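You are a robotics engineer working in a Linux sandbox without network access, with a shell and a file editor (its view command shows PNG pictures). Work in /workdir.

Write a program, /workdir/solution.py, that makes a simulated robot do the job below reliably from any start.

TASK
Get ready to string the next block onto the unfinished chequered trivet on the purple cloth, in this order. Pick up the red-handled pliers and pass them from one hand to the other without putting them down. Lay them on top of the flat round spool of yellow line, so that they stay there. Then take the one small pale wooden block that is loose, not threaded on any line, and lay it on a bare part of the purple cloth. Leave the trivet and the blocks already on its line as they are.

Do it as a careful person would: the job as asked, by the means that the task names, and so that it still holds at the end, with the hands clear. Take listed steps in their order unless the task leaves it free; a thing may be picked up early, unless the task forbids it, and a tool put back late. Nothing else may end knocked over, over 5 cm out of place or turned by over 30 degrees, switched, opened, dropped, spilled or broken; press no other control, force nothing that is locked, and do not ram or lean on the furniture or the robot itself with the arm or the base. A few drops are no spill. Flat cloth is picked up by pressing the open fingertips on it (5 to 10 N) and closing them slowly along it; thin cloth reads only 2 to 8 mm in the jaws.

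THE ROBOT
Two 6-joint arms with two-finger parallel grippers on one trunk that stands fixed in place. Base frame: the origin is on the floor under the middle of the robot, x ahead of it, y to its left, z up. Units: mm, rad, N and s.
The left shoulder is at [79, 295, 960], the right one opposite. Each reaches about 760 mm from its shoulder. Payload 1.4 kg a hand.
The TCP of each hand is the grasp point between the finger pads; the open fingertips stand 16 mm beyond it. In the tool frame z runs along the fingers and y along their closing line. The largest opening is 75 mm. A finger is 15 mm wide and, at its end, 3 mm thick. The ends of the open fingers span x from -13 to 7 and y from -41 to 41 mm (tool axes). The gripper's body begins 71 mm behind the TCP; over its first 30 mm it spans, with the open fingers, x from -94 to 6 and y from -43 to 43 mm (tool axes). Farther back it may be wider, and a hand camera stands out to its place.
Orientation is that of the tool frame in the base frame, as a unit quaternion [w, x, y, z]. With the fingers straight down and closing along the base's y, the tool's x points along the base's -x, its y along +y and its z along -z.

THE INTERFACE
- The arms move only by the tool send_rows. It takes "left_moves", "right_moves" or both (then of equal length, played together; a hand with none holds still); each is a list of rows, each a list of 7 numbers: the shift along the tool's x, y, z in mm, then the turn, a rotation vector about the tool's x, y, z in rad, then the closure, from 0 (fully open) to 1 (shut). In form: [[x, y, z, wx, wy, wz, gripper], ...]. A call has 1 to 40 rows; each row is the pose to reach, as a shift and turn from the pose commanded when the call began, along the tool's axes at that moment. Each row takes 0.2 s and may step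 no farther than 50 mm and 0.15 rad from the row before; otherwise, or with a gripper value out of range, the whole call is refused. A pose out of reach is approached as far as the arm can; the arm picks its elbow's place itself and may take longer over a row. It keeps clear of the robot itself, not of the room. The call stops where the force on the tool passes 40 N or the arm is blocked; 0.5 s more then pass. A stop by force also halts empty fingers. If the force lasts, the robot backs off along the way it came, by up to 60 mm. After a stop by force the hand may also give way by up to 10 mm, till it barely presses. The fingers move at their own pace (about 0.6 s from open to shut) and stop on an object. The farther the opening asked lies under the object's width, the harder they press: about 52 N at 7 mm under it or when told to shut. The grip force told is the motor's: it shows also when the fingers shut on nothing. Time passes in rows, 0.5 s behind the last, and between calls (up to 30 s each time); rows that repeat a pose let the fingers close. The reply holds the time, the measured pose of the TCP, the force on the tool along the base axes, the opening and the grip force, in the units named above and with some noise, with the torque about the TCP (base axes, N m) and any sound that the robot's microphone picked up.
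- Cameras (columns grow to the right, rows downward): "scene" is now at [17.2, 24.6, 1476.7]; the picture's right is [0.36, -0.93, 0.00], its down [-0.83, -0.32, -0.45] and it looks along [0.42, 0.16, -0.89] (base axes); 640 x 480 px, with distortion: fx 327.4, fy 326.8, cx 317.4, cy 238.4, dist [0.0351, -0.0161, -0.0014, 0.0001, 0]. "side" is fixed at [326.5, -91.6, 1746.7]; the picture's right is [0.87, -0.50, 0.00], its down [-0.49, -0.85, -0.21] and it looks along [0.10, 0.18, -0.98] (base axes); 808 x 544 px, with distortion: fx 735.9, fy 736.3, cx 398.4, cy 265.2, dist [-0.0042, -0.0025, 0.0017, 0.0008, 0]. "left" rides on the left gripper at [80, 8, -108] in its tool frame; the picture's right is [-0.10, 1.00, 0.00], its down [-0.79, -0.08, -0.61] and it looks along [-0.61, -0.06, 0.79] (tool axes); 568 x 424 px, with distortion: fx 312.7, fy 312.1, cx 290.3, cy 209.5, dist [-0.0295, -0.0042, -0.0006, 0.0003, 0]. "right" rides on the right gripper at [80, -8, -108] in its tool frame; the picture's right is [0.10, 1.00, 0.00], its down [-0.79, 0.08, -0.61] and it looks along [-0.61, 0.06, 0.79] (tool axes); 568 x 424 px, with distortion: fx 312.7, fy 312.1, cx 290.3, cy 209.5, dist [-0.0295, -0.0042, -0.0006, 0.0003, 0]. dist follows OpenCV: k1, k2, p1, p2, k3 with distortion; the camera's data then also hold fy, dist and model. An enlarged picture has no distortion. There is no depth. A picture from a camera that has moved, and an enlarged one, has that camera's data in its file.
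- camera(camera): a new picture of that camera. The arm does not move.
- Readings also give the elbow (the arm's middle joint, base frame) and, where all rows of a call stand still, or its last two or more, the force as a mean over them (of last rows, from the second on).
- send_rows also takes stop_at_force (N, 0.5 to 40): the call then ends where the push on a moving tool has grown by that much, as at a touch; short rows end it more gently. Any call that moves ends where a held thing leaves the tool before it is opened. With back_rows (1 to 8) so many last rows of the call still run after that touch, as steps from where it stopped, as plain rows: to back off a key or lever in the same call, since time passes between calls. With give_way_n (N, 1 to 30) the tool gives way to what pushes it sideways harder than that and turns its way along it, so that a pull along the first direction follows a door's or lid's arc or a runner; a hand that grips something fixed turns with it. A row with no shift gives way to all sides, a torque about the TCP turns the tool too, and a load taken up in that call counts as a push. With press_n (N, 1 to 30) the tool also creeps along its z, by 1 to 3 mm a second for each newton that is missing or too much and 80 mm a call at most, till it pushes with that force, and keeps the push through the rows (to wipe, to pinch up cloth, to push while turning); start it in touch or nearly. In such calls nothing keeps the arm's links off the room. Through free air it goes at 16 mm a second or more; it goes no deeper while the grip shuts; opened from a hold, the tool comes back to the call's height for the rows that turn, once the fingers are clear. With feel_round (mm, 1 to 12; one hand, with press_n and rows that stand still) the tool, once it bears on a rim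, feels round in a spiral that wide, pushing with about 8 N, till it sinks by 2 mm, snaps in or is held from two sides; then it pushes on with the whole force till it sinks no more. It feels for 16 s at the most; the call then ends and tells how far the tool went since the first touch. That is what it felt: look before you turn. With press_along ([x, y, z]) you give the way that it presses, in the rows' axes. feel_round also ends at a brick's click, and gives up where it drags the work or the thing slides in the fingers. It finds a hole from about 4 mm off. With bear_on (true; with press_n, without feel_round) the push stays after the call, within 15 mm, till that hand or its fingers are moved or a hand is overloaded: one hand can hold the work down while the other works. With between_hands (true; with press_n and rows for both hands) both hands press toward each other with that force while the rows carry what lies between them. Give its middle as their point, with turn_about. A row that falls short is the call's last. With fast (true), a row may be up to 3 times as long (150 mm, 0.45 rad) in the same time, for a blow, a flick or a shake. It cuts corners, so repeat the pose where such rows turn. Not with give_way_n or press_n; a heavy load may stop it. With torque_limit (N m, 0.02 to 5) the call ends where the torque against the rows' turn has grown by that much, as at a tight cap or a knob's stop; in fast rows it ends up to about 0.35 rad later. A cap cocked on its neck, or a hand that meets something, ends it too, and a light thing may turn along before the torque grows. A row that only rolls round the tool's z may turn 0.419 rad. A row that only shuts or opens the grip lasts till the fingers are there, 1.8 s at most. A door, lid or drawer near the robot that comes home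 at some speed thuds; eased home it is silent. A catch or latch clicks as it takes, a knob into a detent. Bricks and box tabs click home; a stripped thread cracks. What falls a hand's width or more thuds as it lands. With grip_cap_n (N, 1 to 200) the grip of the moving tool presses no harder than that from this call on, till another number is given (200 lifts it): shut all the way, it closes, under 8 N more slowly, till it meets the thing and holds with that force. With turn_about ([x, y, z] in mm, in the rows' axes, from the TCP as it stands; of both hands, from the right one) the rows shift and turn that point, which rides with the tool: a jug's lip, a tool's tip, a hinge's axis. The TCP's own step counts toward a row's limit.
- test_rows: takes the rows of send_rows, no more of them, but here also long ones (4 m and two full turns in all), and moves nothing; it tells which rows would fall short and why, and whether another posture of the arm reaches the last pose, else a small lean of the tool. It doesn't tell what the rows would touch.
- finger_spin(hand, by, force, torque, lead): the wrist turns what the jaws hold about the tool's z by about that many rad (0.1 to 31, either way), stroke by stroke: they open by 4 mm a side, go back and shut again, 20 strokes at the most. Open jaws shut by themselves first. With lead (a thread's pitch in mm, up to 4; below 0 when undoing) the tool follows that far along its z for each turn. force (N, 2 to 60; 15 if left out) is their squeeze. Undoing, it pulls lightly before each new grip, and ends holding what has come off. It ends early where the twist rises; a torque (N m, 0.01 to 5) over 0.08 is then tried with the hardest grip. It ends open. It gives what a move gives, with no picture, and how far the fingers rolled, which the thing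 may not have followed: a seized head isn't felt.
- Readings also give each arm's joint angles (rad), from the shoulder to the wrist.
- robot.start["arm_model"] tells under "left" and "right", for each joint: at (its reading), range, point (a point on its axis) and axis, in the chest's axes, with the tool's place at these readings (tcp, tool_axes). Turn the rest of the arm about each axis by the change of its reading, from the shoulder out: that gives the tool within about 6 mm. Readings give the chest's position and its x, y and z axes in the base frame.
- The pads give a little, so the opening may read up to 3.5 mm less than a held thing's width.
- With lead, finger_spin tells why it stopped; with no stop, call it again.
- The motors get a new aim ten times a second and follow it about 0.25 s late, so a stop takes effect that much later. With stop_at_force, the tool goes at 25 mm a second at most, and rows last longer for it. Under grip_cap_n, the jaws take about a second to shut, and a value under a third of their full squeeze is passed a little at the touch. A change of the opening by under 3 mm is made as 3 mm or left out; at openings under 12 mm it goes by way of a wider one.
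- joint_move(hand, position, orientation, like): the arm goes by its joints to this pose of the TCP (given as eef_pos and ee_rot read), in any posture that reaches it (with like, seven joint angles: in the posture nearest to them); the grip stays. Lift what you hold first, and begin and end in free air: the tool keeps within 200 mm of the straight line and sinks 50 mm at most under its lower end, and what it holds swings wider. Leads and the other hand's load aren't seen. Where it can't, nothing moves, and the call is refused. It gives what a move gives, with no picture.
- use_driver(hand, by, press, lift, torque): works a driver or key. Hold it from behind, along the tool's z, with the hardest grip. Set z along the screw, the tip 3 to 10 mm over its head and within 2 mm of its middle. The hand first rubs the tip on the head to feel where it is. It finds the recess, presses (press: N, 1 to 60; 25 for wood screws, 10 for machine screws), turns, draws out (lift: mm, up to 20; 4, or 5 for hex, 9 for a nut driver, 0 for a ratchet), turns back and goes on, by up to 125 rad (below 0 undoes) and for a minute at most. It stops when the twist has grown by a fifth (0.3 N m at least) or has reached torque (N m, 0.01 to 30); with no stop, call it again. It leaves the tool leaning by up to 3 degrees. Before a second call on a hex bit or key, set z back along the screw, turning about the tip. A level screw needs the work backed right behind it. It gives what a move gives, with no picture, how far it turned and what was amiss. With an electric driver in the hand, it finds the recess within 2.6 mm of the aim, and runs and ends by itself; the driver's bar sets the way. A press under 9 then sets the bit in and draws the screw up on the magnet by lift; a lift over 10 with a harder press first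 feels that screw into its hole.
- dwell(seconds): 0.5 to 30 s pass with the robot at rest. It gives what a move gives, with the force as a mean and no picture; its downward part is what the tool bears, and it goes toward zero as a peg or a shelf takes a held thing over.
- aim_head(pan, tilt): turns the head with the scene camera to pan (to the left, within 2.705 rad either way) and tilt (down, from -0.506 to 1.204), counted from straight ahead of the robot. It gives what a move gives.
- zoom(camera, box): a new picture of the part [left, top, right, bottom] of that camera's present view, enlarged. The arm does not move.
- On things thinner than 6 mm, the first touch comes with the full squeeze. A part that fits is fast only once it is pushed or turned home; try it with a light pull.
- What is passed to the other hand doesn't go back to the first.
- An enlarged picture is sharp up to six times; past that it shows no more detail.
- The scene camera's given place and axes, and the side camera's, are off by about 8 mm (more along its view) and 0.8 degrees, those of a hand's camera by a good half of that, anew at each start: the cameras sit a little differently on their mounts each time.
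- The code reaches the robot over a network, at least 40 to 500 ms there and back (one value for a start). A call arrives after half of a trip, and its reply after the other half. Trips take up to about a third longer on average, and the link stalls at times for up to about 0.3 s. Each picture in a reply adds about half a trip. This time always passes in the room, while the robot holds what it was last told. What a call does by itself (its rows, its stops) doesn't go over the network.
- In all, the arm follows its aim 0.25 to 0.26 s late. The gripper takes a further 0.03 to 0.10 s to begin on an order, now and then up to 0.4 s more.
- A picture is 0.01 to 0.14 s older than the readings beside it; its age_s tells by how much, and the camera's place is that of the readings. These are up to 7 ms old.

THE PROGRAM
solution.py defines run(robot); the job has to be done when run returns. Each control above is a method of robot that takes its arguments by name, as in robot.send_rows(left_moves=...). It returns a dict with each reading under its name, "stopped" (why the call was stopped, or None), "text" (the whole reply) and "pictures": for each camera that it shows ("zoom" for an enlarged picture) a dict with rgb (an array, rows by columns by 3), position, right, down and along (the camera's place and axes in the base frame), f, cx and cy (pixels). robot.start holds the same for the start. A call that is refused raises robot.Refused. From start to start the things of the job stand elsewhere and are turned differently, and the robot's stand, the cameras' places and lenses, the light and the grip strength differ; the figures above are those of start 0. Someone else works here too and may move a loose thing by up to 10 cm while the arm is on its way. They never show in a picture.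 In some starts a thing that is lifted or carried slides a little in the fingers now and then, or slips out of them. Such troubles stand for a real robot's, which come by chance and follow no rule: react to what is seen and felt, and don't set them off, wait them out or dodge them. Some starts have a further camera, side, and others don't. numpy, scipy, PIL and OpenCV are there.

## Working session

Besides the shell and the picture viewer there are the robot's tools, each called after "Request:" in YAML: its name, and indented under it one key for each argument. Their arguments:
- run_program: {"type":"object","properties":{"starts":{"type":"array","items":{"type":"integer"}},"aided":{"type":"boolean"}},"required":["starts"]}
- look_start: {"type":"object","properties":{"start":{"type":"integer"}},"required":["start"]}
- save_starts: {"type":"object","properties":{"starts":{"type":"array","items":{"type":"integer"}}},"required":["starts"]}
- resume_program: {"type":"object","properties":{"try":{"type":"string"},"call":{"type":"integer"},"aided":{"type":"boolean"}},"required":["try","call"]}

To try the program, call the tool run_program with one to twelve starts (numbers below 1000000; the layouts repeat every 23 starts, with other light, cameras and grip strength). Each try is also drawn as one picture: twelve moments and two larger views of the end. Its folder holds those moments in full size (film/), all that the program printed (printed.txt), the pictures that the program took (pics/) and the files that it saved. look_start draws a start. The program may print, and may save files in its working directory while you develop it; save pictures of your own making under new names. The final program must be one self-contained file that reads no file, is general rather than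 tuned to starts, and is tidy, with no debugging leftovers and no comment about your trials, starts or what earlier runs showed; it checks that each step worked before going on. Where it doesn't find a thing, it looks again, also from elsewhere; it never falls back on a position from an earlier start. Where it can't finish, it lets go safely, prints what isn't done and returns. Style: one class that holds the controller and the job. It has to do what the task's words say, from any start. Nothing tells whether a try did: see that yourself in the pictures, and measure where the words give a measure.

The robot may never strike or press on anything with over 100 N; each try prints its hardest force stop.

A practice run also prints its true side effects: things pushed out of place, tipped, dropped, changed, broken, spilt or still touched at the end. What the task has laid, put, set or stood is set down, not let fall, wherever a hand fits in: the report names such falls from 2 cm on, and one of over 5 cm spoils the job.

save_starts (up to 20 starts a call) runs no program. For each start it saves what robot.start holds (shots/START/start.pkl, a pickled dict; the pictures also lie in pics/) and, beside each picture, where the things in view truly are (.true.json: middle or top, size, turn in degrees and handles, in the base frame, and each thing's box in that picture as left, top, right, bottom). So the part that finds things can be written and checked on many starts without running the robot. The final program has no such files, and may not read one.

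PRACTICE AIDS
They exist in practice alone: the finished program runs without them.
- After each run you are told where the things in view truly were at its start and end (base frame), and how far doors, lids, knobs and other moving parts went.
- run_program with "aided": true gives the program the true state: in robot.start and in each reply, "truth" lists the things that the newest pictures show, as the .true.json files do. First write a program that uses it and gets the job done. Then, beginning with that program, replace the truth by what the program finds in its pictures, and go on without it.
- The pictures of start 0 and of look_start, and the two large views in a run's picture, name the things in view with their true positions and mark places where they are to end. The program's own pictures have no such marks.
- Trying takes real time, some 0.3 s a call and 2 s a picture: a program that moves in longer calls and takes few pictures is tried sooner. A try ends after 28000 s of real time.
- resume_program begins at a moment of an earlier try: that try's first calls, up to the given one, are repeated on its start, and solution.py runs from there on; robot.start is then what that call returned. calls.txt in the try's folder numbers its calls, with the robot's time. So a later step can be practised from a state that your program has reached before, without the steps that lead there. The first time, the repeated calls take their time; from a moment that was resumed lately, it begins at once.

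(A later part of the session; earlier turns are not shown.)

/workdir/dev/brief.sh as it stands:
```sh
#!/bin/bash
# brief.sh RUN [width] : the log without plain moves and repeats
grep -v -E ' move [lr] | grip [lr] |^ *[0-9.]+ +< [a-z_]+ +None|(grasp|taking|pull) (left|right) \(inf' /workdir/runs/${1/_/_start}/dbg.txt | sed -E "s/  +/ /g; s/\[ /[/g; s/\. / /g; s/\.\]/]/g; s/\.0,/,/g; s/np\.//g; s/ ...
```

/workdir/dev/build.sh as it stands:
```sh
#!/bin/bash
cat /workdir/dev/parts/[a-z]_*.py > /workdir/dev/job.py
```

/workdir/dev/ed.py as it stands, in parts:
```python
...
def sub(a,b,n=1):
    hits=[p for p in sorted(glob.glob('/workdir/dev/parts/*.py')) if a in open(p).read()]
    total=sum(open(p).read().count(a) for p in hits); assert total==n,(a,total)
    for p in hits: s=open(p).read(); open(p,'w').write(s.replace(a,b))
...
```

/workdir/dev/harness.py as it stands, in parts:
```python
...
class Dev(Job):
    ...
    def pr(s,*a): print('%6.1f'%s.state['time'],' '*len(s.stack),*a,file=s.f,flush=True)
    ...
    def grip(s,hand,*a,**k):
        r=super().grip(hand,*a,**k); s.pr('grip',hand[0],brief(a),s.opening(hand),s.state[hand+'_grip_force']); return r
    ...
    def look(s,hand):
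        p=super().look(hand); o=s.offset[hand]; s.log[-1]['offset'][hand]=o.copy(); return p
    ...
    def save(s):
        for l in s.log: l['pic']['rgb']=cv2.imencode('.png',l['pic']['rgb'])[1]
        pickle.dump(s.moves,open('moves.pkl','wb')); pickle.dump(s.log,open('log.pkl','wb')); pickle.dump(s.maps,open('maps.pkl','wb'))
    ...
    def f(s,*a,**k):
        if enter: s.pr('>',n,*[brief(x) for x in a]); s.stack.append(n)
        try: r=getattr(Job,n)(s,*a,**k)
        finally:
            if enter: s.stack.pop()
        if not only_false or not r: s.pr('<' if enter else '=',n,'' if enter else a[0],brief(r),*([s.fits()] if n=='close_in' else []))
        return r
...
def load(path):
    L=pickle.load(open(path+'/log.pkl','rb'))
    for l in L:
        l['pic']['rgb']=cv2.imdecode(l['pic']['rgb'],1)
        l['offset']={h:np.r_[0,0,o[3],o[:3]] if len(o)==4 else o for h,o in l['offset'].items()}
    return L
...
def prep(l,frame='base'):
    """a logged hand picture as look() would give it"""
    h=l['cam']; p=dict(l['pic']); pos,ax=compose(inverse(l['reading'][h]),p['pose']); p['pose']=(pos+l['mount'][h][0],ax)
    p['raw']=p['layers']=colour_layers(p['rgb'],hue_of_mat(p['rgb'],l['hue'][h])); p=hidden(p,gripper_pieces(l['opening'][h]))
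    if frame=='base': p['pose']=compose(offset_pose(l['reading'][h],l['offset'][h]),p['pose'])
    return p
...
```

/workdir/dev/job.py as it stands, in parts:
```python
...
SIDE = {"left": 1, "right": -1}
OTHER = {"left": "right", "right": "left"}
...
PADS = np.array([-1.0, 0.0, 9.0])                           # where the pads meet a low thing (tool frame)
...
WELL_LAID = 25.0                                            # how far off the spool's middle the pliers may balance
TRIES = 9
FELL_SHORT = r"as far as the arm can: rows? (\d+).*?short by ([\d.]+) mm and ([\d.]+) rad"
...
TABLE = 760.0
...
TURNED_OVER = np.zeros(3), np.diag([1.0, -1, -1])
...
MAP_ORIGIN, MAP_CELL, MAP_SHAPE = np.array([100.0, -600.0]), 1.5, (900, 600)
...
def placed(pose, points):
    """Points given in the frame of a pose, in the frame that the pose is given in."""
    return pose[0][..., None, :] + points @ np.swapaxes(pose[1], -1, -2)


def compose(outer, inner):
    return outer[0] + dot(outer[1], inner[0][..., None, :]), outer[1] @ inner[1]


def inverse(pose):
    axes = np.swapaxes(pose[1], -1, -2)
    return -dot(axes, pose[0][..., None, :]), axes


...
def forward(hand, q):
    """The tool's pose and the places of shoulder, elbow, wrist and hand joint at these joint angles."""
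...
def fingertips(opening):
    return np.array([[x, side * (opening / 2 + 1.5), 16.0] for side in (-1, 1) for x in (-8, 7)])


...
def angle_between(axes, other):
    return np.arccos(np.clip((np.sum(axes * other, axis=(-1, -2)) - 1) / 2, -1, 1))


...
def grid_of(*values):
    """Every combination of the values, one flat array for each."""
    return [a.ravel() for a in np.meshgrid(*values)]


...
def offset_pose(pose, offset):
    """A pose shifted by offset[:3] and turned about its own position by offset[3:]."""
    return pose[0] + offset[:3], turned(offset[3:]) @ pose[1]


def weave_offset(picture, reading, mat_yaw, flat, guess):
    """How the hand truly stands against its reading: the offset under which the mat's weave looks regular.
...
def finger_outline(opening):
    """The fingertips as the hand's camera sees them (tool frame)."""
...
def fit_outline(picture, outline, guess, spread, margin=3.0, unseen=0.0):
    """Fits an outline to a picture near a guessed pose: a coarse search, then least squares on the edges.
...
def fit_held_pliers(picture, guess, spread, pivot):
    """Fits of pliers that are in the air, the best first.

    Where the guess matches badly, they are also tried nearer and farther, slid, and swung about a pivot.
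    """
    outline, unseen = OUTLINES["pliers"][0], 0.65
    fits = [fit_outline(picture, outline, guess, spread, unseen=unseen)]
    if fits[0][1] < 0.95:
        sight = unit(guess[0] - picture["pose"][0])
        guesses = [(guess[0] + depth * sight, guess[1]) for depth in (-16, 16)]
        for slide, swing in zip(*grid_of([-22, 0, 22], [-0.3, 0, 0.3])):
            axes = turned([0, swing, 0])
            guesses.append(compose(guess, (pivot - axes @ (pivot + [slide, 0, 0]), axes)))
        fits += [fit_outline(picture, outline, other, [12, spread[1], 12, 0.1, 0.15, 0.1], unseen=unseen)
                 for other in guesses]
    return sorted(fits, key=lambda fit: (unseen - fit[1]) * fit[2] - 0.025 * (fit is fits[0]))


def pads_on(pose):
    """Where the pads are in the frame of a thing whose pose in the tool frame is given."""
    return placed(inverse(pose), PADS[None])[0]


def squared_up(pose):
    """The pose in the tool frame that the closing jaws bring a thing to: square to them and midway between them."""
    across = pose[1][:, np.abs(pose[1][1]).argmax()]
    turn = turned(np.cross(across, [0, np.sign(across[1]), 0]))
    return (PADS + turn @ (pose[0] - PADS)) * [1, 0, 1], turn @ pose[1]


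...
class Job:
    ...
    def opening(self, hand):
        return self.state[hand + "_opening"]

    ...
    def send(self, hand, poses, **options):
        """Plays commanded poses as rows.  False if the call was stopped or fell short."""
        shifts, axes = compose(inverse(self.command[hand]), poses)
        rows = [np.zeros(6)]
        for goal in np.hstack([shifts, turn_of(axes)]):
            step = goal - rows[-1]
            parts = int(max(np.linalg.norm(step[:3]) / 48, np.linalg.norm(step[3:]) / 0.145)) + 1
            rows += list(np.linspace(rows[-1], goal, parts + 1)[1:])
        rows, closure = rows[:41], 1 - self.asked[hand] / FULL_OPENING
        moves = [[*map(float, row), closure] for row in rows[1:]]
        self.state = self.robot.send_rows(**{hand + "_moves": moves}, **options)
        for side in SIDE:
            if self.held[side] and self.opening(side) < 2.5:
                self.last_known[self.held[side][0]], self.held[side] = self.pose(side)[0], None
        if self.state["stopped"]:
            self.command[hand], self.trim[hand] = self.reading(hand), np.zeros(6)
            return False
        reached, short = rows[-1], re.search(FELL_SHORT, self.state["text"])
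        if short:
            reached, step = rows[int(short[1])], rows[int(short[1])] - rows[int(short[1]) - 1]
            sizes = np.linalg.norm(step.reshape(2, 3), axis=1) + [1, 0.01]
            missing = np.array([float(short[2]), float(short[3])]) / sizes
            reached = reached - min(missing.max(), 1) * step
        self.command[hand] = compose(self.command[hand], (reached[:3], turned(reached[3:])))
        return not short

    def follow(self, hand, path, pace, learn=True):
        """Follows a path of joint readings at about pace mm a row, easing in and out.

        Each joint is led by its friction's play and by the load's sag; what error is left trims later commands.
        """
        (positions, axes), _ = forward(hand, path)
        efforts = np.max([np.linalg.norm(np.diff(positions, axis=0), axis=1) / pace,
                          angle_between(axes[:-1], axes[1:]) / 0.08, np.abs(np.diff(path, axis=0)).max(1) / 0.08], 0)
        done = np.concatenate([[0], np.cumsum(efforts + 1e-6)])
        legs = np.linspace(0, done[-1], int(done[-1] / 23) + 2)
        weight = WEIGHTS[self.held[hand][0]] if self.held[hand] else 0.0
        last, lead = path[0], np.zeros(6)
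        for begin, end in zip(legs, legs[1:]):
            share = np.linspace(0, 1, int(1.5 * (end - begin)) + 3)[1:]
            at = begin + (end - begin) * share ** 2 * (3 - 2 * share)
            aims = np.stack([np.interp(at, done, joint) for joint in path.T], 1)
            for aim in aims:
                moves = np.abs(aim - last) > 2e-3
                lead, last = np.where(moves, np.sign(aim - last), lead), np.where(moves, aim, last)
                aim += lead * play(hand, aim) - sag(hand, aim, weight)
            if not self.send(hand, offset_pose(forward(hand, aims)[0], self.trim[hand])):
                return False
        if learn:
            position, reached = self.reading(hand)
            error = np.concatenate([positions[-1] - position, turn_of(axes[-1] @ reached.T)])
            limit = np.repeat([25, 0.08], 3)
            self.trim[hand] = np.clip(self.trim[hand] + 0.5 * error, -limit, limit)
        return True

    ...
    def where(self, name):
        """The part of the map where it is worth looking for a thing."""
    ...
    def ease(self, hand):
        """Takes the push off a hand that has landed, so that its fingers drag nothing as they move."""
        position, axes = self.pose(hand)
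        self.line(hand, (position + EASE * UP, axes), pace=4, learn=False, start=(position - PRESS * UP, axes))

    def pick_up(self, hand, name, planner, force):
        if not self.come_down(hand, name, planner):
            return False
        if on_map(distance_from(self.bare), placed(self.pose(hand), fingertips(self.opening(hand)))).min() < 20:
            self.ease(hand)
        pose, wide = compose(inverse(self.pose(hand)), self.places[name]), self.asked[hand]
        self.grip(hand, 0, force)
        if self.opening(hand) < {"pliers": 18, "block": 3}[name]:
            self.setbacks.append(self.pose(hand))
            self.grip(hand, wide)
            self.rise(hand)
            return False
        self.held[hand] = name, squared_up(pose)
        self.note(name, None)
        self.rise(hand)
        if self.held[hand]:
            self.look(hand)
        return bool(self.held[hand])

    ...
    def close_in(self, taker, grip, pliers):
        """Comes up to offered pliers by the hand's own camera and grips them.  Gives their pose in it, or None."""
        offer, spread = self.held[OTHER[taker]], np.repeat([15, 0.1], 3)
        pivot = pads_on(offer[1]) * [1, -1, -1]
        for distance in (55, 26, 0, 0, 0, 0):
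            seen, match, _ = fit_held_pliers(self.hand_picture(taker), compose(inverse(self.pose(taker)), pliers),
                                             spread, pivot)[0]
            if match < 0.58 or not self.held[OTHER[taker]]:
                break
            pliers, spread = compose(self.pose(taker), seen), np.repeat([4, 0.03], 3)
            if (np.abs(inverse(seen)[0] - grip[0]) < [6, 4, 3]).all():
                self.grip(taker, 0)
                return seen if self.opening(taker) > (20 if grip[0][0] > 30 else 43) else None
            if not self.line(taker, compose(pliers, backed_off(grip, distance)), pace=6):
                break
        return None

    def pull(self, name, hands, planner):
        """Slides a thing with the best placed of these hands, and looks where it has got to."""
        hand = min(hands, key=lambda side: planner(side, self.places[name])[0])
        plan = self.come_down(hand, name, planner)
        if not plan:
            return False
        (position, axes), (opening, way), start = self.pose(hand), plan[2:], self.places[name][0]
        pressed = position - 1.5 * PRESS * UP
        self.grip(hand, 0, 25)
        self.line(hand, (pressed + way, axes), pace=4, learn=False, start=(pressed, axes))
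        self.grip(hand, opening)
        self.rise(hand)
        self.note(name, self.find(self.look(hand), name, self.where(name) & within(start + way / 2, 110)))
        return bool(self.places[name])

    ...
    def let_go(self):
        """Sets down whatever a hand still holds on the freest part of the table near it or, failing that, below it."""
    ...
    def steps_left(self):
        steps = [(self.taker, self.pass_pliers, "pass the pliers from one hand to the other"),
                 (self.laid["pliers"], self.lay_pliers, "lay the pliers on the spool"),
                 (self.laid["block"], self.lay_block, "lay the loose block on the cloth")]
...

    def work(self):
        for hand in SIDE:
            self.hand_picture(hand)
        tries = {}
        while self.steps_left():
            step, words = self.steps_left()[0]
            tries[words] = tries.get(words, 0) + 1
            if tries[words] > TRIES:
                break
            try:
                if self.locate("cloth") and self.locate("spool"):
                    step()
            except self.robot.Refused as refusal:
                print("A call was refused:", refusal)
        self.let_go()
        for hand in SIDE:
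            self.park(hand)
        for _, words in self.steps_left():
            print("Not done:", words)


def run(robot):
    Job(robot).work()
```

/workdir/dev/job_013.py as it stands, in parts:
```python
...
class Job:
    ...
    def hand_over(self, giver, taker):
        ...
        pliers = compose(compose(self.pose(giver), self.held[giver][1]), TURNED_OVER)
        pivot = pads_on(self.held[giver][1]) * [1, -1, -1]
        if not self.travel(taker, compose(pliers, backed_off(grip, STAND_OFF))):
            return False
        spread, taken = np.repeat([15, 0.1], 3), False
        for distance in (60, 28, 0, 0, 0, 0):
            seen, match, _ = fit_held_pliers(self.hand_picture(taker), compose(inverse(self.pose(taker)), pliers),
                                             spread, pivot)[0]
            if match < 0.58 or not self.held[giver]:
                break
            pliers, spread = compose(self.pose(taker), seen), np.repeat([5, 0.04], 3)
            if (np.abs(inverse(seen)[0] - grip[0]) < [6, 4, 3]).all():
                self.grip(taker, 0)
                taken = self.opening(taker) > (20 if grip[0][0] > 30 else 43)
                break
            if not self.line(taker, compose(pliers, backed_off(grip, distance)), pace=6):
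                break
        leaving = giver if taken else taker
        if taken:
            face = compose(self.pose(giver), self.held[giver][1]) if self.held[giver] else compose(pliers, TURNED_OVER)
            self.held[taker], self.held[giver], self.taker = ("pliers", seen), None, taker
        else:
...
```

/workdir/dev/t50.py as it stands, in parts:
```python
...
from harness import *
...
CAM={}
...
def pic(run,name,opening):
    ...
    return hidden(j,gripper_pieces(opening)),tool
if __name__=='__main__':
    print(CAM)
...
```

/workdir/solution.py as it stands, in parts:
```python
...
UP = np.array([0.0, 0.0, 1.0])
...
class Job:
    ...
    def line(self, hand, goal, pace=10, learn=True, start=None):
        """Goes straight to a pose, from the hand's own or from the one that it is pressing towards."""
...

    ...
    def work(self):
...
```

View /tmp/m186.png

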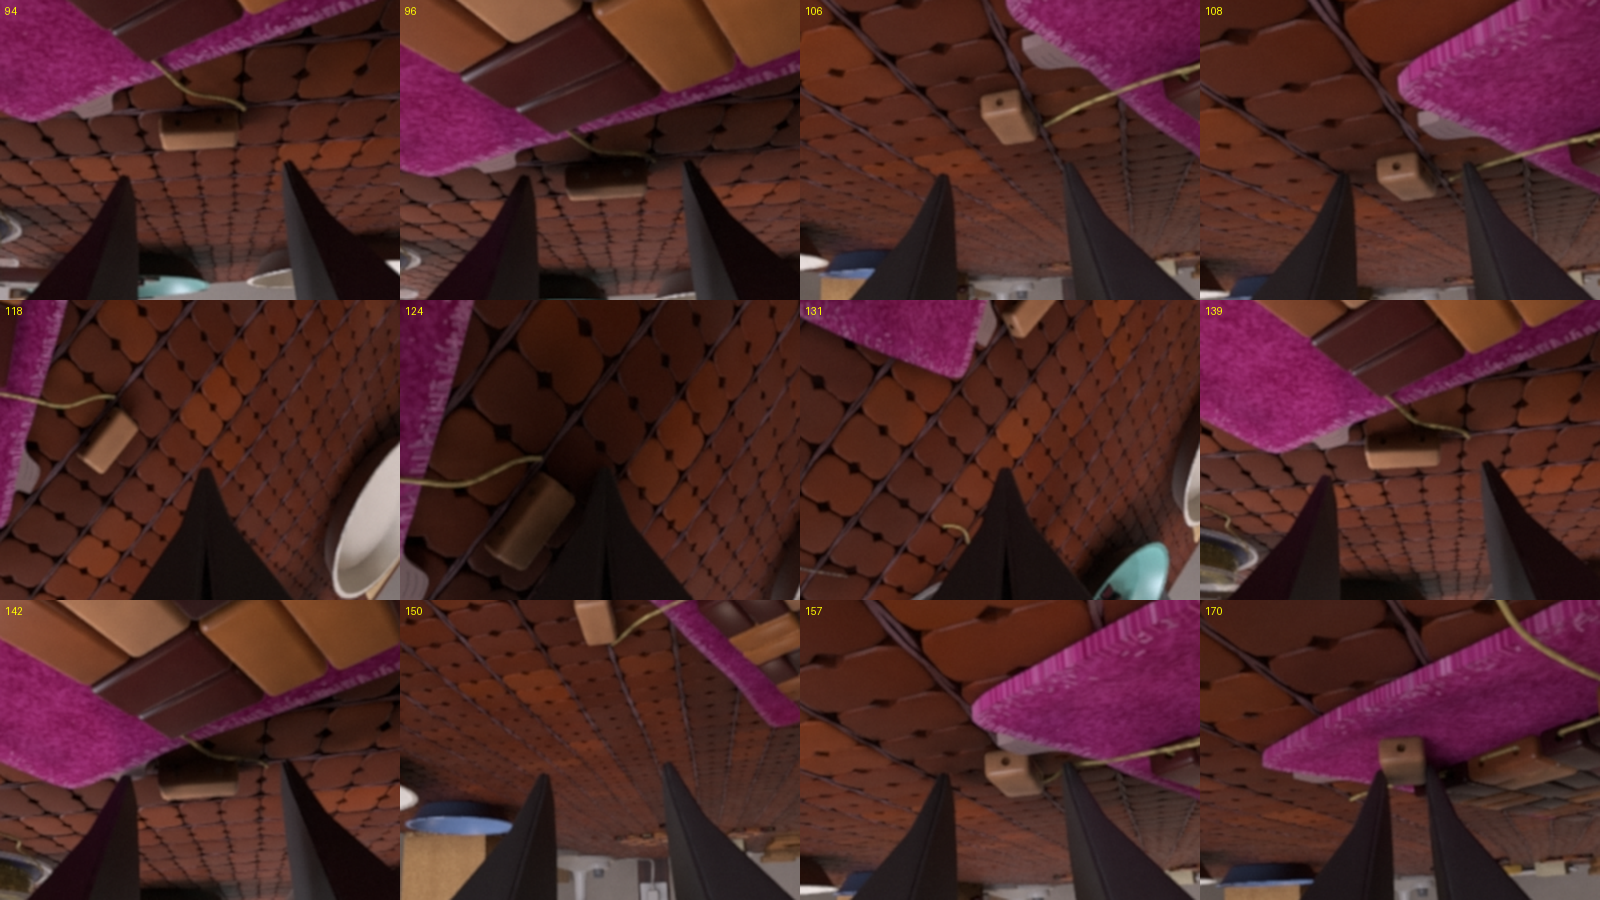

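```bash
cd /workdir && cat > dev/t53.py <<'E'
import sys,glob,os; sys.path.insert(0,'/workdir/dev')
from t50 import *
import t50
def mounts(run,hand,names):
    M=[]
    for n,op in names:
        t50.CAM[hand]=(CAM[hand][0],np.zeros(3),10.)
        p,tool=pic(run,n,op); p['layers']=p['raw']; f=(np.zeros(3),np.eye(3))
        for spread in ([6,5,8],[4,4,4],[4,4,4],[4,4,4]): f,m,_=fit_outline(p,finger_outline(op),f,spread+[0,0,0],1.5)
        if m>.5: M.append(-f[0])
    t50.CAM[hand]=(CAM[hand][0],np.median(M,0),10.); print('mount',np.array(M))
def go(run,seq):
    off=np.zeros(6); flat=np.ones(MAP_SHAPE,bool)
    for n,op in seq:
        p,tool=pic(run,n,op); off=weave_offset(p,tool,np.radians(45),flat,off); off=weave_offset(p,tool,np.radians(45),flat,off)
        pose=offset_pose(tool,off); tips=placed(pose,fingertips(op))
        print(n,'read z %.1f'%tool[0][2],'off',off[2].round(1),np.degrees(off[3:]).round(1),'tips over table',(tips[:,2]-TABLE).round(1))
mounts('035_start186','left',[('001_left',75),('089_left',47),('091_left',47),('104_left',35),('152_left',35)])
go('035_start186',[('089_left',47),('091_left',47),('094_left',47),('096_left',47),('102_left',35),('104_left',35),('106_left',35),('108_left',35),('135_left',47),('137_left',47),('139_left',47),('142_left',47),('150_left',35),('152_left',35),('154_left',35),('157_left',35)])
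E
python3 dev/t53.py; grep -h -B8 -A1 "grip [lr] (0, 25)" runs/02[2-5]_*/dbg.txt | grep -c . 
```

```text
mount [[-6.45 -2.32 13.47]
 [-7.41 -2.18 13.54]
 [-7.69 -2.26 15.67]
 [-8.23 -2.29 14.98]
 [-7.68 -2.23 14.32]]
089_left read z 843.8 off -3.4 [-0.4  2.1  2.1] tips over table [72.4 64.2 70.4 62.2]
091_left read z 816.8 off -5.0 [-0.4  2.3  2. ] tips over table [43.5 34.9 43.2 34.5]
094_left read z 799.3 off -4.0 [-0.5  2.1  2. ] tips over table [27.2 18.4 26.9 18.1]
096_left read z 779.6 off -3.0 [-0.5  2.1  1.7] tips over table [ 8.5 -0.4  8.3 -0.5]
102_left read z 849.0 off -3.9 [-0.8  0.6  0.9] tips over table [78.7 68.8 78.  68.1]
104_left read z 819.8 off -3.5 [-0.7  0.7  0.8] tips over table [49.3 39.5 49.2 39.5]
106_left read z 800.9 off -4.0 [-0.6  0.6  1.4] tips over table [30.1 20.3 29.9 20.1]
108_left read z 779.6 off -3.1 [-0.7  0.7  1.4] tips over table [ 9.2 -0.4  9.6  0. ]
135_left read z 852.2 off -4.0 [-0.4  1.9  1.8] tips over table [78.8 71.1 78.2 70.5]
137_left read z 818.0 off -3.6 [-0.3  2.   1.9] tips over table [44.9 37.2 44.8 37.1]
139_left read z 796.3 off -3.7 [-0.1  2.   2.3] tips over table [23.2 15.4 23.  15.2]
142_left read z 782.3 off -3.3 [-0.3  2.1  2.3] tips over table [ 9.6  1.5 10.   1.9]
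150_left read z 850.6 off -3.1 [-0.7  0.6  1.2] tips over table [81.5 71.6 80.1 70.2]
152_left read z 820.7 off -3.5 [-0.8  0.8  1. ] tips over table [50.2 40.5 50.  40.3]
154_left read z 794.5 off -3.7 [-0.7  0.6  1.3] tips over table [23.5 13.9 23.8 14.2]
157_left read z 780.1 off -3.7 [-0.8  0.7  1.2] tips over table [ 9.3 -0.4  9.2 -0.5]
472
```

```bash
cd /workdir && ls -d runs/*/dbg.txt | wc -l; cat > dev/t54.py <<'E'
import sys,glob,pickle; sys.path.insert(0,'/workdir/dev')
from harness import *
for f in sorted(glob.glob('/workdir/runs/0[23]*/moves.pkl')):
    M=pickle.load(open(f,'rb')); out=[]
    for a,b in zip(M,M[1:]):
        pa=forward(b['hand'],b['path'])[0][0]; d=pa[-1]-pa[0]
        if a['hand']==b['hand'] and abs(d[2]-8)<.3 and np.linalg.norm(d[:2])<.3:
            out.append('%s:%s %s'%(b['hand'][0],(b['load'] or '-')[0],(b['read'][0]-a['read'][0]).round(1)))
    if out: print(f.split('/')[-2],*out)
E
python3 dev/t54.py
```

```text
87
021_start106 r:p [0.4 0.6 1.2]
021_start107 r:p [0.6 1.  2.2] r:b [1.8 1.1 2.6]
021_start108 r:p [1.1 1.6 2. ] l:b [1.8 0.9 1.6]
021_start109 r:p [2.3 0.9 2. ] l:b [ 2.2 -1.1  4.1]
021_start110 r:p [2.2 0.5 2. ] l:b [ 1.7 -0.9  2.8]
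021_start111 r:p [0.7 0.5 0.7] r:b [1. 3. 3.]
021_start112 r:p [1.6 0.3 3.6] l:b [1.  0.5 1.7]
021_start113 r:p [0.6 1.4 2.9] l:b [ 2.6 -0.8  2.4]
021_start114 r:p [0.5 0.5 1.6] l:b [2.7 0.1 4.9]
021_start115 r:p [2.7 2.1 2.2] l:b [1.3 0.  1.6]
021_start116 r:p [0.7 1.  2. ] l:b [ 0.9 -1.2  1.5]
022_start106 r:p [2.2 2.1 3.3] l:b [ 1.6 -0.3  2. ]
022_start112 r:p [1.3 0.6 3. ] l:b [2.2 0.  3. ]
022_start117 r:p [ 0.6 -0.7  1.5] l:- [ 0.3 -1.   4.6] l:b [ 3.1 -1.8  5.7]
022_start118 r:p [2.  0.5 3. ] l:b [ 2.5 -1.5  2.7]
022_start119 r:p [ 0.9 -0.1  3.4] l:b [ 0.9 -0.9  1.7]
022_start121 r:p [3.3 1.8 5. ] l:b [1.6 0.5 1.2]
022_start122 r:p [1.2 1.1 1.3] l:b [ 1.5 -0.5  2.9]
023_start119 r:p [0.2 0.9 2.2] l:b [ 2.2 -1.4  2.4]
023_start120 r:p [0.4 0.  1.3] l:b [ 2.2 -1.8  1.4]
023_start123 r:p [2.3 1.1 4.3] l:b [ 1.4 -0.7  2.4]
023_start124 r:p [1.2 1.4 1.6] l:b [ 1.8 -0.6  1.6]
023_start125 r:p [0.1 1.1 2.7] l:b [ 3.1 -0.4  2.9]
023_start126 r:p [0.9 0.8 1.4] r:b [1.6 0.6 3.4]
023_start127 r:p [0.7 1.3 3.8] l:b [ 3.6 -0.1  3.4]
023_start128 r:p [0.6 0.8 2.1] l:b [ 1.2 -2.   2.4]
023_start129 r:p [0.7 1.1 3. ] l:b [2.9 0.8 3.1]
023_start130 r:p [ 0.1 -0.1  1.4] r:b [2.2 1.1 3.5]
024_start120 r:p [0.7 1.8 2.6] l:b [ 1.3 -0.8  1.5]
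025_start131 r:p [2.4 1.7 3.5] l:b [2.  0.8 1.9]
025_start132 r:p [0.6 0.  3.3] l:b [ 0.5 -1.1  3.1]
025_start133 r:p [1.3 0.6 1.4] l:b [1.6 0.8 1.4]
025_start134 r:p [0.4 0.7 1.5] l:b [1.1 0.4 3.1]
025_start135 r:p [1.7 0.7 2.1] l:b [ 1.8 -1.   1.8]
025_start136 r:p [1.1 1.4 1.2] l:b [ 2.  -0.7  1.6]
025_start137 r:p [1.  0.5 2.3] l:b [ 1.1 -0.2  1.9]
025_start138 r:p [0.6 1.2 1.9] l:b [ 4.  -0.2  5.8]
025_start139 r:p [ 0.  -0.2  2.6] l:b [ 1.7 -1.3  2.1]
025_start140 r:p [ 1.  -0.5  2.5] l:b [2.5 0.2 2.8]
025_start141 r:p [2.3 0.4 2.5] l:- [ 1.3 -1.2  3.5] l:b [ 2.  -0.9  2.2]
025_start142 r:p [1.3 0.4 2.6] l:b [ 1.4 -0.8  1.6]
036_start180 r:p [0.8 2.1 2.6] l:b [ 2.9 -0.1  3.9]
```

```bash
cd /workdir && cat > dev/t55.py <<'E'
import sys,glob,pickle; sys.path.insert(0,'/workdir/dev')
from harness import *
A=[]
for f in sorted(glob.glob('/workdir/runs/0[23]*/log.pkl')):
    L=pickle.load(open(f,'rb')); out=[]
    for l in L:
        if l['tag'].endswith('close_in') and l['fits']:
            t=l['cam']; g=OTHER[t]
            if not l['held'][g] or len(l['offset'][g])!=6: continue
            fit=min((x[2] for x in l['fits']),key=lambda x:(.65-x[1])*x[2])
            if fit[1]<.58: out.append('x'); continue
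            P=lambda h:offset_pose(l['reading'][h],l['offset'][h])
            ax=squared_up(compose(inverse(P(g)),compose(compose(P(t),fit[0]),TURNED_OVER)))[1]
            out.append(round(float(angle_between(ax,l['held'][g][1][1])),2))
    if out: A.append(out[0]); print(f.split('/')[-2][-8:],out[:2],end='; ')
print(); print(np.sort([a for a in A if a!='x']))
E
python3 dev/t55.py | tail -c 2500
```

```text
start106 [0.05, 0.05]; start107 [0.13, 0.11]; start108 [0.13, 0.13]; start109 [0.02, 0.03]; start110 [0.16, 0.07]; start111 [0.11, 0.11]; start112 [0.14, 0.02]; start113 [0.07, 0.07]; start114 [0.07, 0.05]; start115 [0.09, 0.09]; start116 [0.16, 0.17]; start106 [0.05, 0.06]; start112 [0.05, 0.04]; start117 [0.18, 0.18]; start118 [0.14, 0.03]; start119 [0.31, 0.3]; start121 [0.28, 0.15]; start122 [0.04, 0.02]; start119 [0.08, 0.09]; start120 [0.05, 0.04]; start123 [0.13, 0.13]; start124 [0.06, 0.06]; start125 [0.01, 0.02]; start126 [0.02, 0.02]; start127 [0.18, 0.18]; start128 [0.09, 0.09]; start129 [0.08, 0.09]; start130 [0.14, 0.13]; start120 [0.06, 0.05]; start131 [0.24, 0.16]; start132 [0.05, 0.05]; start133 [0.08, 0.07]; start134 [0.12, 0.11]; start135 [0.2, 0.17]; start136 [0.07, 0.08]; start137 [0.13, 0.04]; start138 [0.08, 0.07]; start139 [0.04, 0.01]; start140 [0.05, 0.06]; start141 [0.16, 0.08]; start142 [0.16, 0.08]; start180 [0.06, 0.05]; 
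[0.01 0.02 0.02 0.04 0.04 0.05 0.05 0.05 0.05 0.05 0.05 0.06 0.06 0.06 0.07 0.07 0.07 0.08 0.08 0.08 0.08 0.09 0.09 0.11 0.12 0.13 0.13 0.13 0.13 0.14 0.14 0.14 0.16 0.16 0.16 0.16 0.18 0.18 0.2
 0.24 0.28 0.31]
```

```bash
cd /workdir && cat dev/ed.py && python3 - <<'E'
import sys; sys.path.insert(0,'/workdir/dev')
from ed import *
sub('''        offer, spread = self.held[OTHER[taker]], np.repeat([15, 0.1], 3)
        pivot = pads_on(offer[1]) * [1, -1, -1]
''','''        giver, spread = OTHER[taker], np.repeat([15, 0.1], 3)
        pivot = pads_on(self.held[giver][1]) * [1, -1, -1]
''')
sub('''            if match < 0.58 or not self.held[OTHER[taker]]:
                break
            pliers, spread = compose(self.pose(taker), seen), np.repeat([4, 0.03], 3)
''','''            if match < 0.58 or not self.held[giver]:
                break
            pliers, spread = compose(self.pose(taker), seen), np.repeat([4, 0.03], 3)
            if self.note_swing(giver, compose(pliers, TURNED_OVER)) > 0.33:     # they must be offered differently
                break
''')
sub('''    def pull(self, name, hands, planner):
''','''    def note_swing(self, hand, pliers):
        """Notes how held pliers, seen in this pose from elsewhere, have swung about the pads.  Gives the angle."""
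        believed, axes = self.held[hand][1], squared_up(compose(inverse(self.pose(hand)), pliers))[1]
        self.held[hand] = "pliers", (PADS - axes @ pads_on(believed), axes)
        return angle_between(axes, believed[1])

    def pull(self, name, hands, planner):
''')
sub('''        for slide, swing in zip(*grid_of([-22, 0, 22], [-0.3, 0, 0.3])):
''','''        slips = [*zip(*grid_of([-22, 0, 22], [-0.3, 0, 0.3])), *zip(*grid_of([0], [-1.2, -0.9, -0.6, 0.6, 0.9, 1.2]))]
        for slide, swing in slips:
''')
sub('''fingertips(self.opening(hand)))).min() < 20:''','''fingertips(self.opening(hand)))).min() < 10:''')
sub('''        self.ease(hand)
        self.held[hand] = None
''','''        self.ease(hand)
        self.lose(hand)
''')
sub('''                self.last_known[self.held[side][0]], self.held[side] = self.pose(side)[0], None
''','''                self.lose(side)
''')
sub('''    def follow(self, hand, path, pace, learn=True):
''','''    def lose(self, hand):
        """Notes that a hand's load has left it, and where."""
        if self.held[hand]:
            self.last_known[self.held[hand][0]], self.held[hand] = self.pose(hand)[0], None

    def follow(self, hand, path, pace, learn=True):
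''')
sub('''        tries = {}
        while self.steps_left():
            step, words = self.steps_left()[0]
            tries[words] = tries.get(words, 0) + 1
''','''        tries, stuck = {}, 0
        while steps := self.steps_left():
            step, words = steps[0]
            tries[words] = tries.get(words, 0) + 1
''')
sub('''                    step()
            except''','''                    step()
                stuck = stuck + 1 if any(self.held.values()) and self.steps_left() == steps else 0
                if stuck and stuck % 3 == 0:        # this grip leads nowhere: begin the step anew with a fresh one
                    self.let_go()
            except''')
sub('TRIES = 9','TRIES = 12')
E
dev/build.sh; awk 'length>120' dev/parts/*.py; python3 --version; diff dev/job.py dev/job_v032.py | grep -c '^[<>]'
cat > dev/t56.py <<'E'
import sys,glob,pickle,importlib.util; sys.path.insert(0,'/workdir/dev')
from harness import *
from multiprocessing import Pool
spec=importlib.util.spec_from_file_location('old','/workdir/dev/job_v032.py'); old=importlib.util.module_from_spec(spec); spec.loader.exec_module(old)
def pick(M,p,pose):
    for seen,m,s in M.fit_held_pliers(p,pose,[4,4,4,.05,.06,.1],pads_on(pose)):
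        if m>.65 and s>.25 and (np.abs(pads_on(seen))<[90,7,18]).all(): return seen,m,s
    return pose,0,0
def one(run):
    cv2.setNumThreads(1); out=[]; n=0
    for i,l in enumerate(load(run)):
        h=l['cam']
        if h in SIDE and l['held'][h] and l['held'][h][0]=='pliers':
            p=prep(l,'tool'); pose=l['held'][h][1]; a=pick(old,p,pose); b=pick(job,p,pose); n+=1
            if angle_between(a[0][1],b[0][1])>.03: out.append((run[-12:],i,h,a[0][1][2,0].round(2),round(a[1],2),round(a[2],2),b[0][1][2,0].round(2),round(b[1],2),round(b[2],2)))
        elif h in SIDE and l['tag'].endswith('close_in') and l['fits'] and l['held'][OTHER[h]]:
            p=prep(l,'tool'); g=l['fits'][0][3]; piv=pads_on(l['held'][OTHER[h]][1])*[1,-1,-1]; n+=1
            a,b=[M.fit_held_pliers(p,g,np.repeat([15,.1],3),piv)[0] for M in (old,job)]
            if angle_between(a[0][1],b[0][1])>.03: out.append((run[-12:],i,'close',a[0][1][2,0].round(2),round(a[1],2),round(a[2],2),b[0][1][2,0].round(2),round(b[1],2),round(b[2],2)))
    return n,out
if __name__=='__main__':
    runs=[f[:-8] for f in sorted(glob.glob('/workdir/runs/02[2-5]*/log.pkl'))]
    R=Pool(4).map(one,runs); print(sum(r[0] for r in R),'pictures')
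    for r in R:
        for o in r[1]: print(*o)
E
nproc; OMP_NUM_THREADS=1 timeout 560 python3 dev/t56.py
```

```text
import glob
def sub(a,b,n=1):
    hits=[p for p in sorted(glob.glob('/workdir/dev/parts/*.py')) if a in open(p).read()]
    total=sum(open(p).read().count(a) for p in hits); assert total==n,(a,total)
    for p in hits: s=open(p).read(); open(p,'w').write(s.replace(a,b))
def between(a,b,new):
    hits=[p for p in sorted(glob.glob('/workdir/dev/parts/*.py')) if a in open(p).read()]; assert len(hits)==1,(a,hits)
    s=open(hits[0]).read(); assert s.count(a)==1,a; i=s.index(a); j=s.index(b,i+1) if b else len(s); open(hits[0],'w').write(s[:i]+new+s[j:])
Python 3.13.15
39
2
```

```bash
cd /workdir && python3 - <<'E'
s=open('dev/t56.py').read()
s=s[:s.index("if __name__")]+'''if __name__=='__main__':
    for f in sorted(glob.glob('/workdir/runs/025*/log.pkl')):
        n,out=one(f[:-8]); print(f[-20:-8],n,'pictures',flush=True)
        for o in out: print('  ',*o,flush=True)
'''
open('dev/t56.py','w').write(s)
E
(OMP_NUM_THREADS=1 nohup python3 dev/t56.py > /tmp/t56.txt 2>&1 &)
cat > dev/swing.py <<'E'
"""Practice only: loosens the grip once after a lift, so that the pliers swing in the fingers."""
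import sys; sys.path.insert(0,'/workdir/dev')
from harness import *
class Swing(Dev):
    loosened=False
    def loosen(s,hand,extra,force):
        s.loosened=True; p,R=s.pose(hand)
        if extra: s.line(hand,(p+extra*UP,R),pace=7)
        s.grip(hand,0,force); s.robot.dwell(seconds=1); s.grip(hand,0,200); s.pr('LOOSENED',hand,s.opening(hand))
        s.look(hand); s.pr('TRUE',s.T.get('pliers'))
    def pick_up(s,hand,name,planner,force):
        ok=super().pick_up(hand,name,planner,force)
        if ok and name=='pliers' and not s.loosened:
            k=int(abs(s.robot.start['left_eef_pos'][0])*10)%3
            s.loosen(hand,[0,25,50][k],7)
        return ok
def run(robot):
    j=Swing(robot); t=time.process_time()
    try: j.work()
    finally: j.pr('END cpu %.0f'%(time.process_time()-t),j.laid); j.save()
E
printf "import sys; sys.path.insert(0,'/workdir/dev')\nfrom swing import run\n" > solution.py
```

```text
(no output)
```

Request:
run_program:
  starts: [184,185]
  aided: true

```text
start 184: the program ran to its end; ended at 315 s after 109 calls; force stops 0; side effects: none; picture: runs/037_start184/film.png
truly, at the start (base frame, mm): pliers middle [269.0, 356.0, 768.0], turned -23.0 degrees; line spool middle [496.0, -91.0, 771.0], turned -9.0 degrees; pale wooden block middle [641.0, 28.0, 764.0], turned -134.0 degrees; microfibre cloth middle [491.0, 216.0, 761.0], its own corners [[456.0, 336.0, 762.0], [381.0, 153.0, 762.0], [527.0, 93.0, 762.0], [601.0, 282.0, 762.0]], 100% lying open; block pair middle [427.0, 191.0, 767.0], turned to -0.1 degrees (shut 0.0, open 16.0); block pair middle [434.0, 216.0, 767.0], turned to -0.1 degrees (shut 0.0, open 16.0); outer strung block middle [446.0, 160.0, 766.0], turned -3.0 degrees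; working line middle [424.0, 116.0, 762.0]; inner strung block middle [452.0, 186.0, 766.0], turned -17.0 degrees; block pair middle [442.0, 241.0, 767.0], turned to -1.5 degrees (shut 0.0, open 16.0); block pair middle [459.0, 208.0, 766.0], turned to -0.1 degrees (shut 0.0, open 16.0); block pair middle [476.0, 176.0, 766.0], turned to -0.1 degrees (shut 0.0, open 16.0); spool line middle [440.0, -67.0, 764.0]; block pair middle [466.0, 233.0, 766.0], turned to -0.8 degrees (shut 0.0, open 16.0); block pair middle [484.0, 201.0, 766.0], turned to -0.1 degrees (shut 0.0, open 16.0); block pair middle [449.0, 265.0, 767.0], turned to 0.0 degrees (shut 0.0, open 16.0)
truly, at the end (base frame, mm): pliers middle [500.0, -103.0, 790.0], turned 128.0 degrees; line spool middle [498.0, -91.0, 771.0], turned -9.0 degrees; pale wooden block middle [508.0, 121.0, 767.0], turned 179.0 degrees; microfibre cloth middle [491.0, 216.0, 761.0], its own corners [[457.0, 336.0, 762.0], [382.0, 153.0, 762.0], [526.0, 94.0, 762.0], [601.0, 281.0, 762.0]], 100% lying open; spool line middle [442.0, -67.0, 764.0]; block pair middle [457.0, 290.0, 767.0], turned to 0.1 degrees (shut 0.0, open 16.0); rubber stamp middle [682.0, -308.0, 797.0], turned -135.0 degrees; block pair middle [449.0, 265.0, 767.0], turned to 0.1 degrees (shut 0.0, open 16.0)
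truly, parts that move: block pair turns from 0 (shut) to 16 (open) degrees: -0.1 at the start, -0.1 to -0.1 on the way, -0.1 at the end; block pair turns from 0 (shut) to 16 (open) degrees: -0.1 at the start, -0.1 to -0 on the way, -0 at the end; block pair turns from 0 (shut) to 16 (open) degrees: -1.5 at the start, -1.5 to -1.5 on the way, -1.5 at the end; block pair turns from 0 (shut) to 16 (open) degrees: -0.1 at the start, -0.1 to -0.1 on the way, -0.1 at the end; block pair turns from 0 (shut) to 16 (open) degrees: -0.1 at the start, -0.1 to -0.1 on the way, -0.1 at the end; block pair turns from 0 (shut) to 16 (open) degrees: -0.8 at the start, -0.8 to -0.8 on the way, -0.8 at the end; block pair turns from 0 (shut) to 16 (open) degrees: -0.1 at the start, -0.1 to -0.1 on the way, -0.1 at the end; block pair turns from 0 (shut) to 16 (open) degrees: 0 at the start, 0 to 0.1 on the way, 0.1 at the end

start 185: the program ran to its end; ended at 282 s after 107 calls; force stops 0; side effects: none; picture: runs/037_start185/film.png
truly, at the start (base frame, mm): pliers middle [231.0, 412.0, 768.0], turned 50.0 degrees; line spool middle [483.0, -91.0, 771.0], turned -12.0 degrees; pale wooden block middle [610.0, 89.0, 764.0], turned 79.0 degrees; microfibre cloth middle [491.0, 216.0, 761.0], its own corners [[456.0, 336.0, 762.0], [381.0, 153.0, 762.0], [527.0, 93.0, 762.0], [601.0, 282.0, 762.0]], 100% lying open; block pair middle [427.0, 191.0, 767.0], turned to -0.1 degrees (shut 0.0, open 16.0); block pair middle [434.0, 216.0, 767.0], turned to -0.1 degrees (shut 0.0, open 16.0); block pair middle [442.0, 241.0, 767.0], turned to -1.5 degrees (shut 0.0, open 16.0); inner strung block middle [452.0, 186.0, 766.0], turned -17.0 degrees; outer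 strung block middle [446.0, 160.0, 766.0], turned -3.0 degrees; block pair middle [459.0, 208.0, 766.0], turned to -0.1 degrees (shut 0.0, open 16.0); block pair middle [449.0, 265.0, 767.0], turned to 0.0 degrees (shut 0.0, open 16.0); block pair middle [466.0, 233.0, 766.0], turned to -0.8 degrees (shut 0.0, open 16.0); working line middle [424.0, 116.0, 762.0]; block pair middle [457.0, 290.0, 767.0], turned to 0.1 degrees (shut 0.0, open 16.0); block pair middle [476.0, 176.0, 766.0], turned to -0.1 degrees (shut 0.0, open 16.0); block pair middle [474.0, 258.0, 766.0], turned to 0.0 degrees (shut 0.0, open 16.0)
truly, at the end (base frame, mm): pliers middle [486.0, -101.0, 790.0], turned 130.0 degrees; line spool middle [483.0, -91.0, 771.0], turned -12.0 degrees; pale wooden block middle [504.0, 125.0, 767.0], turned 67.0 degrees; microfibre cloth middle [492.0, 215.0, 761.0], its own corners [[456.0, 336.0, 762.0], [386.0, 151.0, 762.0], [530.0, 94.0, 762.0], [601.0, 282.0, 762.0]], 100% lying open; spool line middle [429.0, -64.0, 764.0]; rubber stamp middle [682.0, -307.0, 797.0], turned -135.0 degrees; block pair middle [456.0, 290.0, 767.0], turned to 0.0 degrees (shut 0.0, open 16.0)
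truly, parts that move: block pair turns from 0 (shut) to 16 (open) degrees: -0.1 at the start, -0.1 to -0.1 on the way, -0.1 at the end; block pair turns from 0 (shut) to 16 (open) degrees: -0.1 at the start, -0.1 to -0.1 on the way, -0.1 at the end; block pair turns from 0 (shut) to 16 (open) degrees: -1.5 at the start, -1.5 to -1.5 on the way, -1.5 at the end; block pair turns from 0 (shut) to 16 (open) degrees: -0.1 at the start, -0.1 to -0.1 on the way, -0.1 at the end; block pair turns from 0 (shut) to 16 (open) degrees: 0 at the start, 0 to 0 on the way, 0 at the end; block pair turns from 0 (shut) to 16 (open) degrees: -0.8 at the start, -0.8 to -0.8 on the way, -0.8 at the end; block pair turns from 0 (shut) to 16 (open) degrees: 0.1 at the start, 0.1 to 0.1 on the way, 0.1 at the end; block pair turns from 0 (shut) to 16 (open) degrees: -0.1 at the start, -0.1 to -0 on the way, -0 at the end
```

```bash
cd /workdir && cp dev/job_v032.py solution.py; cat /tmp/t56.txt; for r in 037_184 037_185; do echo == $r; dev/brief.sh $r 190 | sed -n '/pick_up True/,/lay_block/p' | grep -v -E "sight|= block_grasp" | head -40; done
```

```text
025_start131 11 pictures
025_start132 11 pictures
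   025_start132 12 left 0.07 0.82 0.34 -0.27 0.92 0.31
025_start133 11 pictures
025_start134 11 pictures
   025_start134 13 left 0.15 0.67 0.65 0.38 0.71 0.58
025_start135 11 pictures
025_start136 11 pictures
025_start137 11 pictures
025_start138 11 pictures
025_start139 11 pictures
   025_start139 12 left -0.24 0.9 0.39 -0.56 1.0 0.38
025_start140 17 pictures
025_start141 11 pictures
== 037_184
 63 < pick_up True
 70 LOOSENED left 23.1
 70 held #12 l [45 -1 27.4] x [-0.98 -0.01 -0 ] z [0 -0.06 -0.98] ..
 70 TRUE {name: pliers, centre: [283, 353, 799.0], size: [173, 40, 16.0], yaw: -24, tilt: 23, foot_top_z: [757, 841.0], handles: [[252, 375, 783.0]]}
 70 > hand_over left right
 78 = taking right (0.9, [-20 0 5 ] z(-180,14))
 78 = meeting left [442 58 891.3] z(-89,90)
 97 held #13 l [43 1 33.6] x [-0.97 -0.02 -0.24] z [0.24 -0.09 -0.97] ..
 116 > close_in right [-20 0 5 ] z(-180,14) [479 25 869.5] z(-99,100)
 144 < close_in [-21 1 0.5] z(-2,13) 0.96/0.83
 149 held #18 r [-21 0 0.9] x [-0.98 -0 -0.21] z [0.21 0.01 -0.98] 0.95/0.67
 149 > lay_pliers
 149 > put_down right spool
 169 = laying right (0.6, [516 -118 799.5] z(-51,12), 61.8)
 181 held #19 r [-20 0 0.2] x [-0.98 -0.01 -0.21] z [0.21 0.01 -0.98] 1.00/0.67
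 181 = laying right (0, [516 -118 799.6] z(-52,12), 61.8)
 184 held #20 r [-21 0 0.7] x [-0.98 -0.01 -0.19] z [0.19 0.02 -0.98] 0.98/0.66
 188 held #21 r [-21 0 0.4] x [-0.98 -0 -0 ] z [0 0.02 -0.98] 0.99/0.66
 193 held #22 r [-21 0 0.4] x [-0.98 -0.01 -0 ] z [0 0.01 -0.98] 0.99/0.67
 203 < put_down [504 -102 791 ] z(103,179)
 220 survey #24 {pliers: [507 -103 790 ]@129, spool: [496 -96 782 ]@-30, block: [641 24 764 ]@-133, cloth: [499 121 762 ]@0} yaw 46 {pliers: True_, block: False} ..
 220 > lay_block
 262 < pick_up True
 262 > put_down left cloth
 262 = laying left (0.4, [494 125 778.7] z(-40,41), 33.9)
 269 = laying left (0.4, [499 128 778.7] z(-90,41), 33.9)
 297 < put_down [504 119 767.3] z(153,178)
 313 survey #40 {pliers: [507 -104 790 ]@129, spool: [496 -96 782 ]@-30, block: [505 117 764 ]@-2, cloth: [499 121 762 ]@0} yaw 46 {pliers: True_, block: False} ..
 313 > let_go
 313 END cpu 98 {pliers: True_, block: True_}
== 037_185
 47 < pick_up True
 58 LOOSENED left 24.0
 58 held #12 l [42 1 31.7] x [-0.95 -0.02 -0.32] z [0.32 -0.02 -0.95] ..
 58 TRUE {name: pliers, centre: [238, 419, 784.0], size: [173, 40, 16.0], yaw: 48, tilt: 12, foot_top_z: [758, 810.0], handles: [[206, 395, 775.0]]}
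 58 > hand_over left right
 64 = taking right (0.6, [-21 0 4.4] z(-180,7))
 64 = meeting left [457 82 894.7] z(-86,90)
 89 held #13 l [41 0 29.4] x [-0 -0.01 -0.72] z [0.72 0.05 -0 ] ..
 107 > close_in right [-21 0 4.4] z(-180,7) [493 54 870 ] z(-128,110)
 135 < close_in [-24 3 2.3] z(-5,8) 0.97/0.80
 140 held #18 r [-24 0 1.7] x [-0.99 0.01 -0.14] z [0.14 -0.01 -0.99] 0.97/0.68
 140 > lay_pliers
 140 > put_down right spool
 159 = laying right (0.6, [495 -116 799.3] z(-45,8), 62.2)
 170 held #19 r [-24 0 2.7] x [-0.99 -0 -0.12] z [0.12 -0.01 -0.99] 0.99/0.68
 170 = laying right (0, [495 -116 799.2] z(-44,7), 62.2)
 173 held #20 r [-24 0 2.5] x [-0.99 0 -0.12] z [0.12 -0.01 -0.99] 0.99/0.68
 177 held #21 r [-24 0 2.5] x [-0.99 0 -0.12] z [0.12 -0.01 -0.99] 1.00/0.68
 183 held #22 r [-24 0 2.6] x [-0.99 0 -0.11] z [0.11 -0.01 -0.99] 1.00/0.68
 192 < put_down [482 -98 789.2] z(66,179)
 208 survey #24 {pliers: [487 -101 790 ]@129, spool: [475 -91 782 ]@-90, block: [601 83 764 ]@78, cloth: [499 120 762]@0} yaw 44 {pliers: True_, block: False} ..
 208 > lay_block
 246 < pick_up True
 246 > put_down left cloth
 246 = laying left (0.4, [494 121 779.8] z(-20,28), 33.8)
 252 = laying left (0.3, [494 121 779.8] z(-20,28), 33.8)
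 270 < put_down [500 118 764.7] z(158,179)
 281 survey #39 {pliers: [487 -101 790 ]@129, spool: [474 -91 782 ]@-90, block: [500 120 764 ]@67, cloth: [499 120 762]@0} yaw 44 {pliers: True_, block: False} ..
 281 > let_go
 281 END cpu 94 {pliers: True_, block: True_}
```

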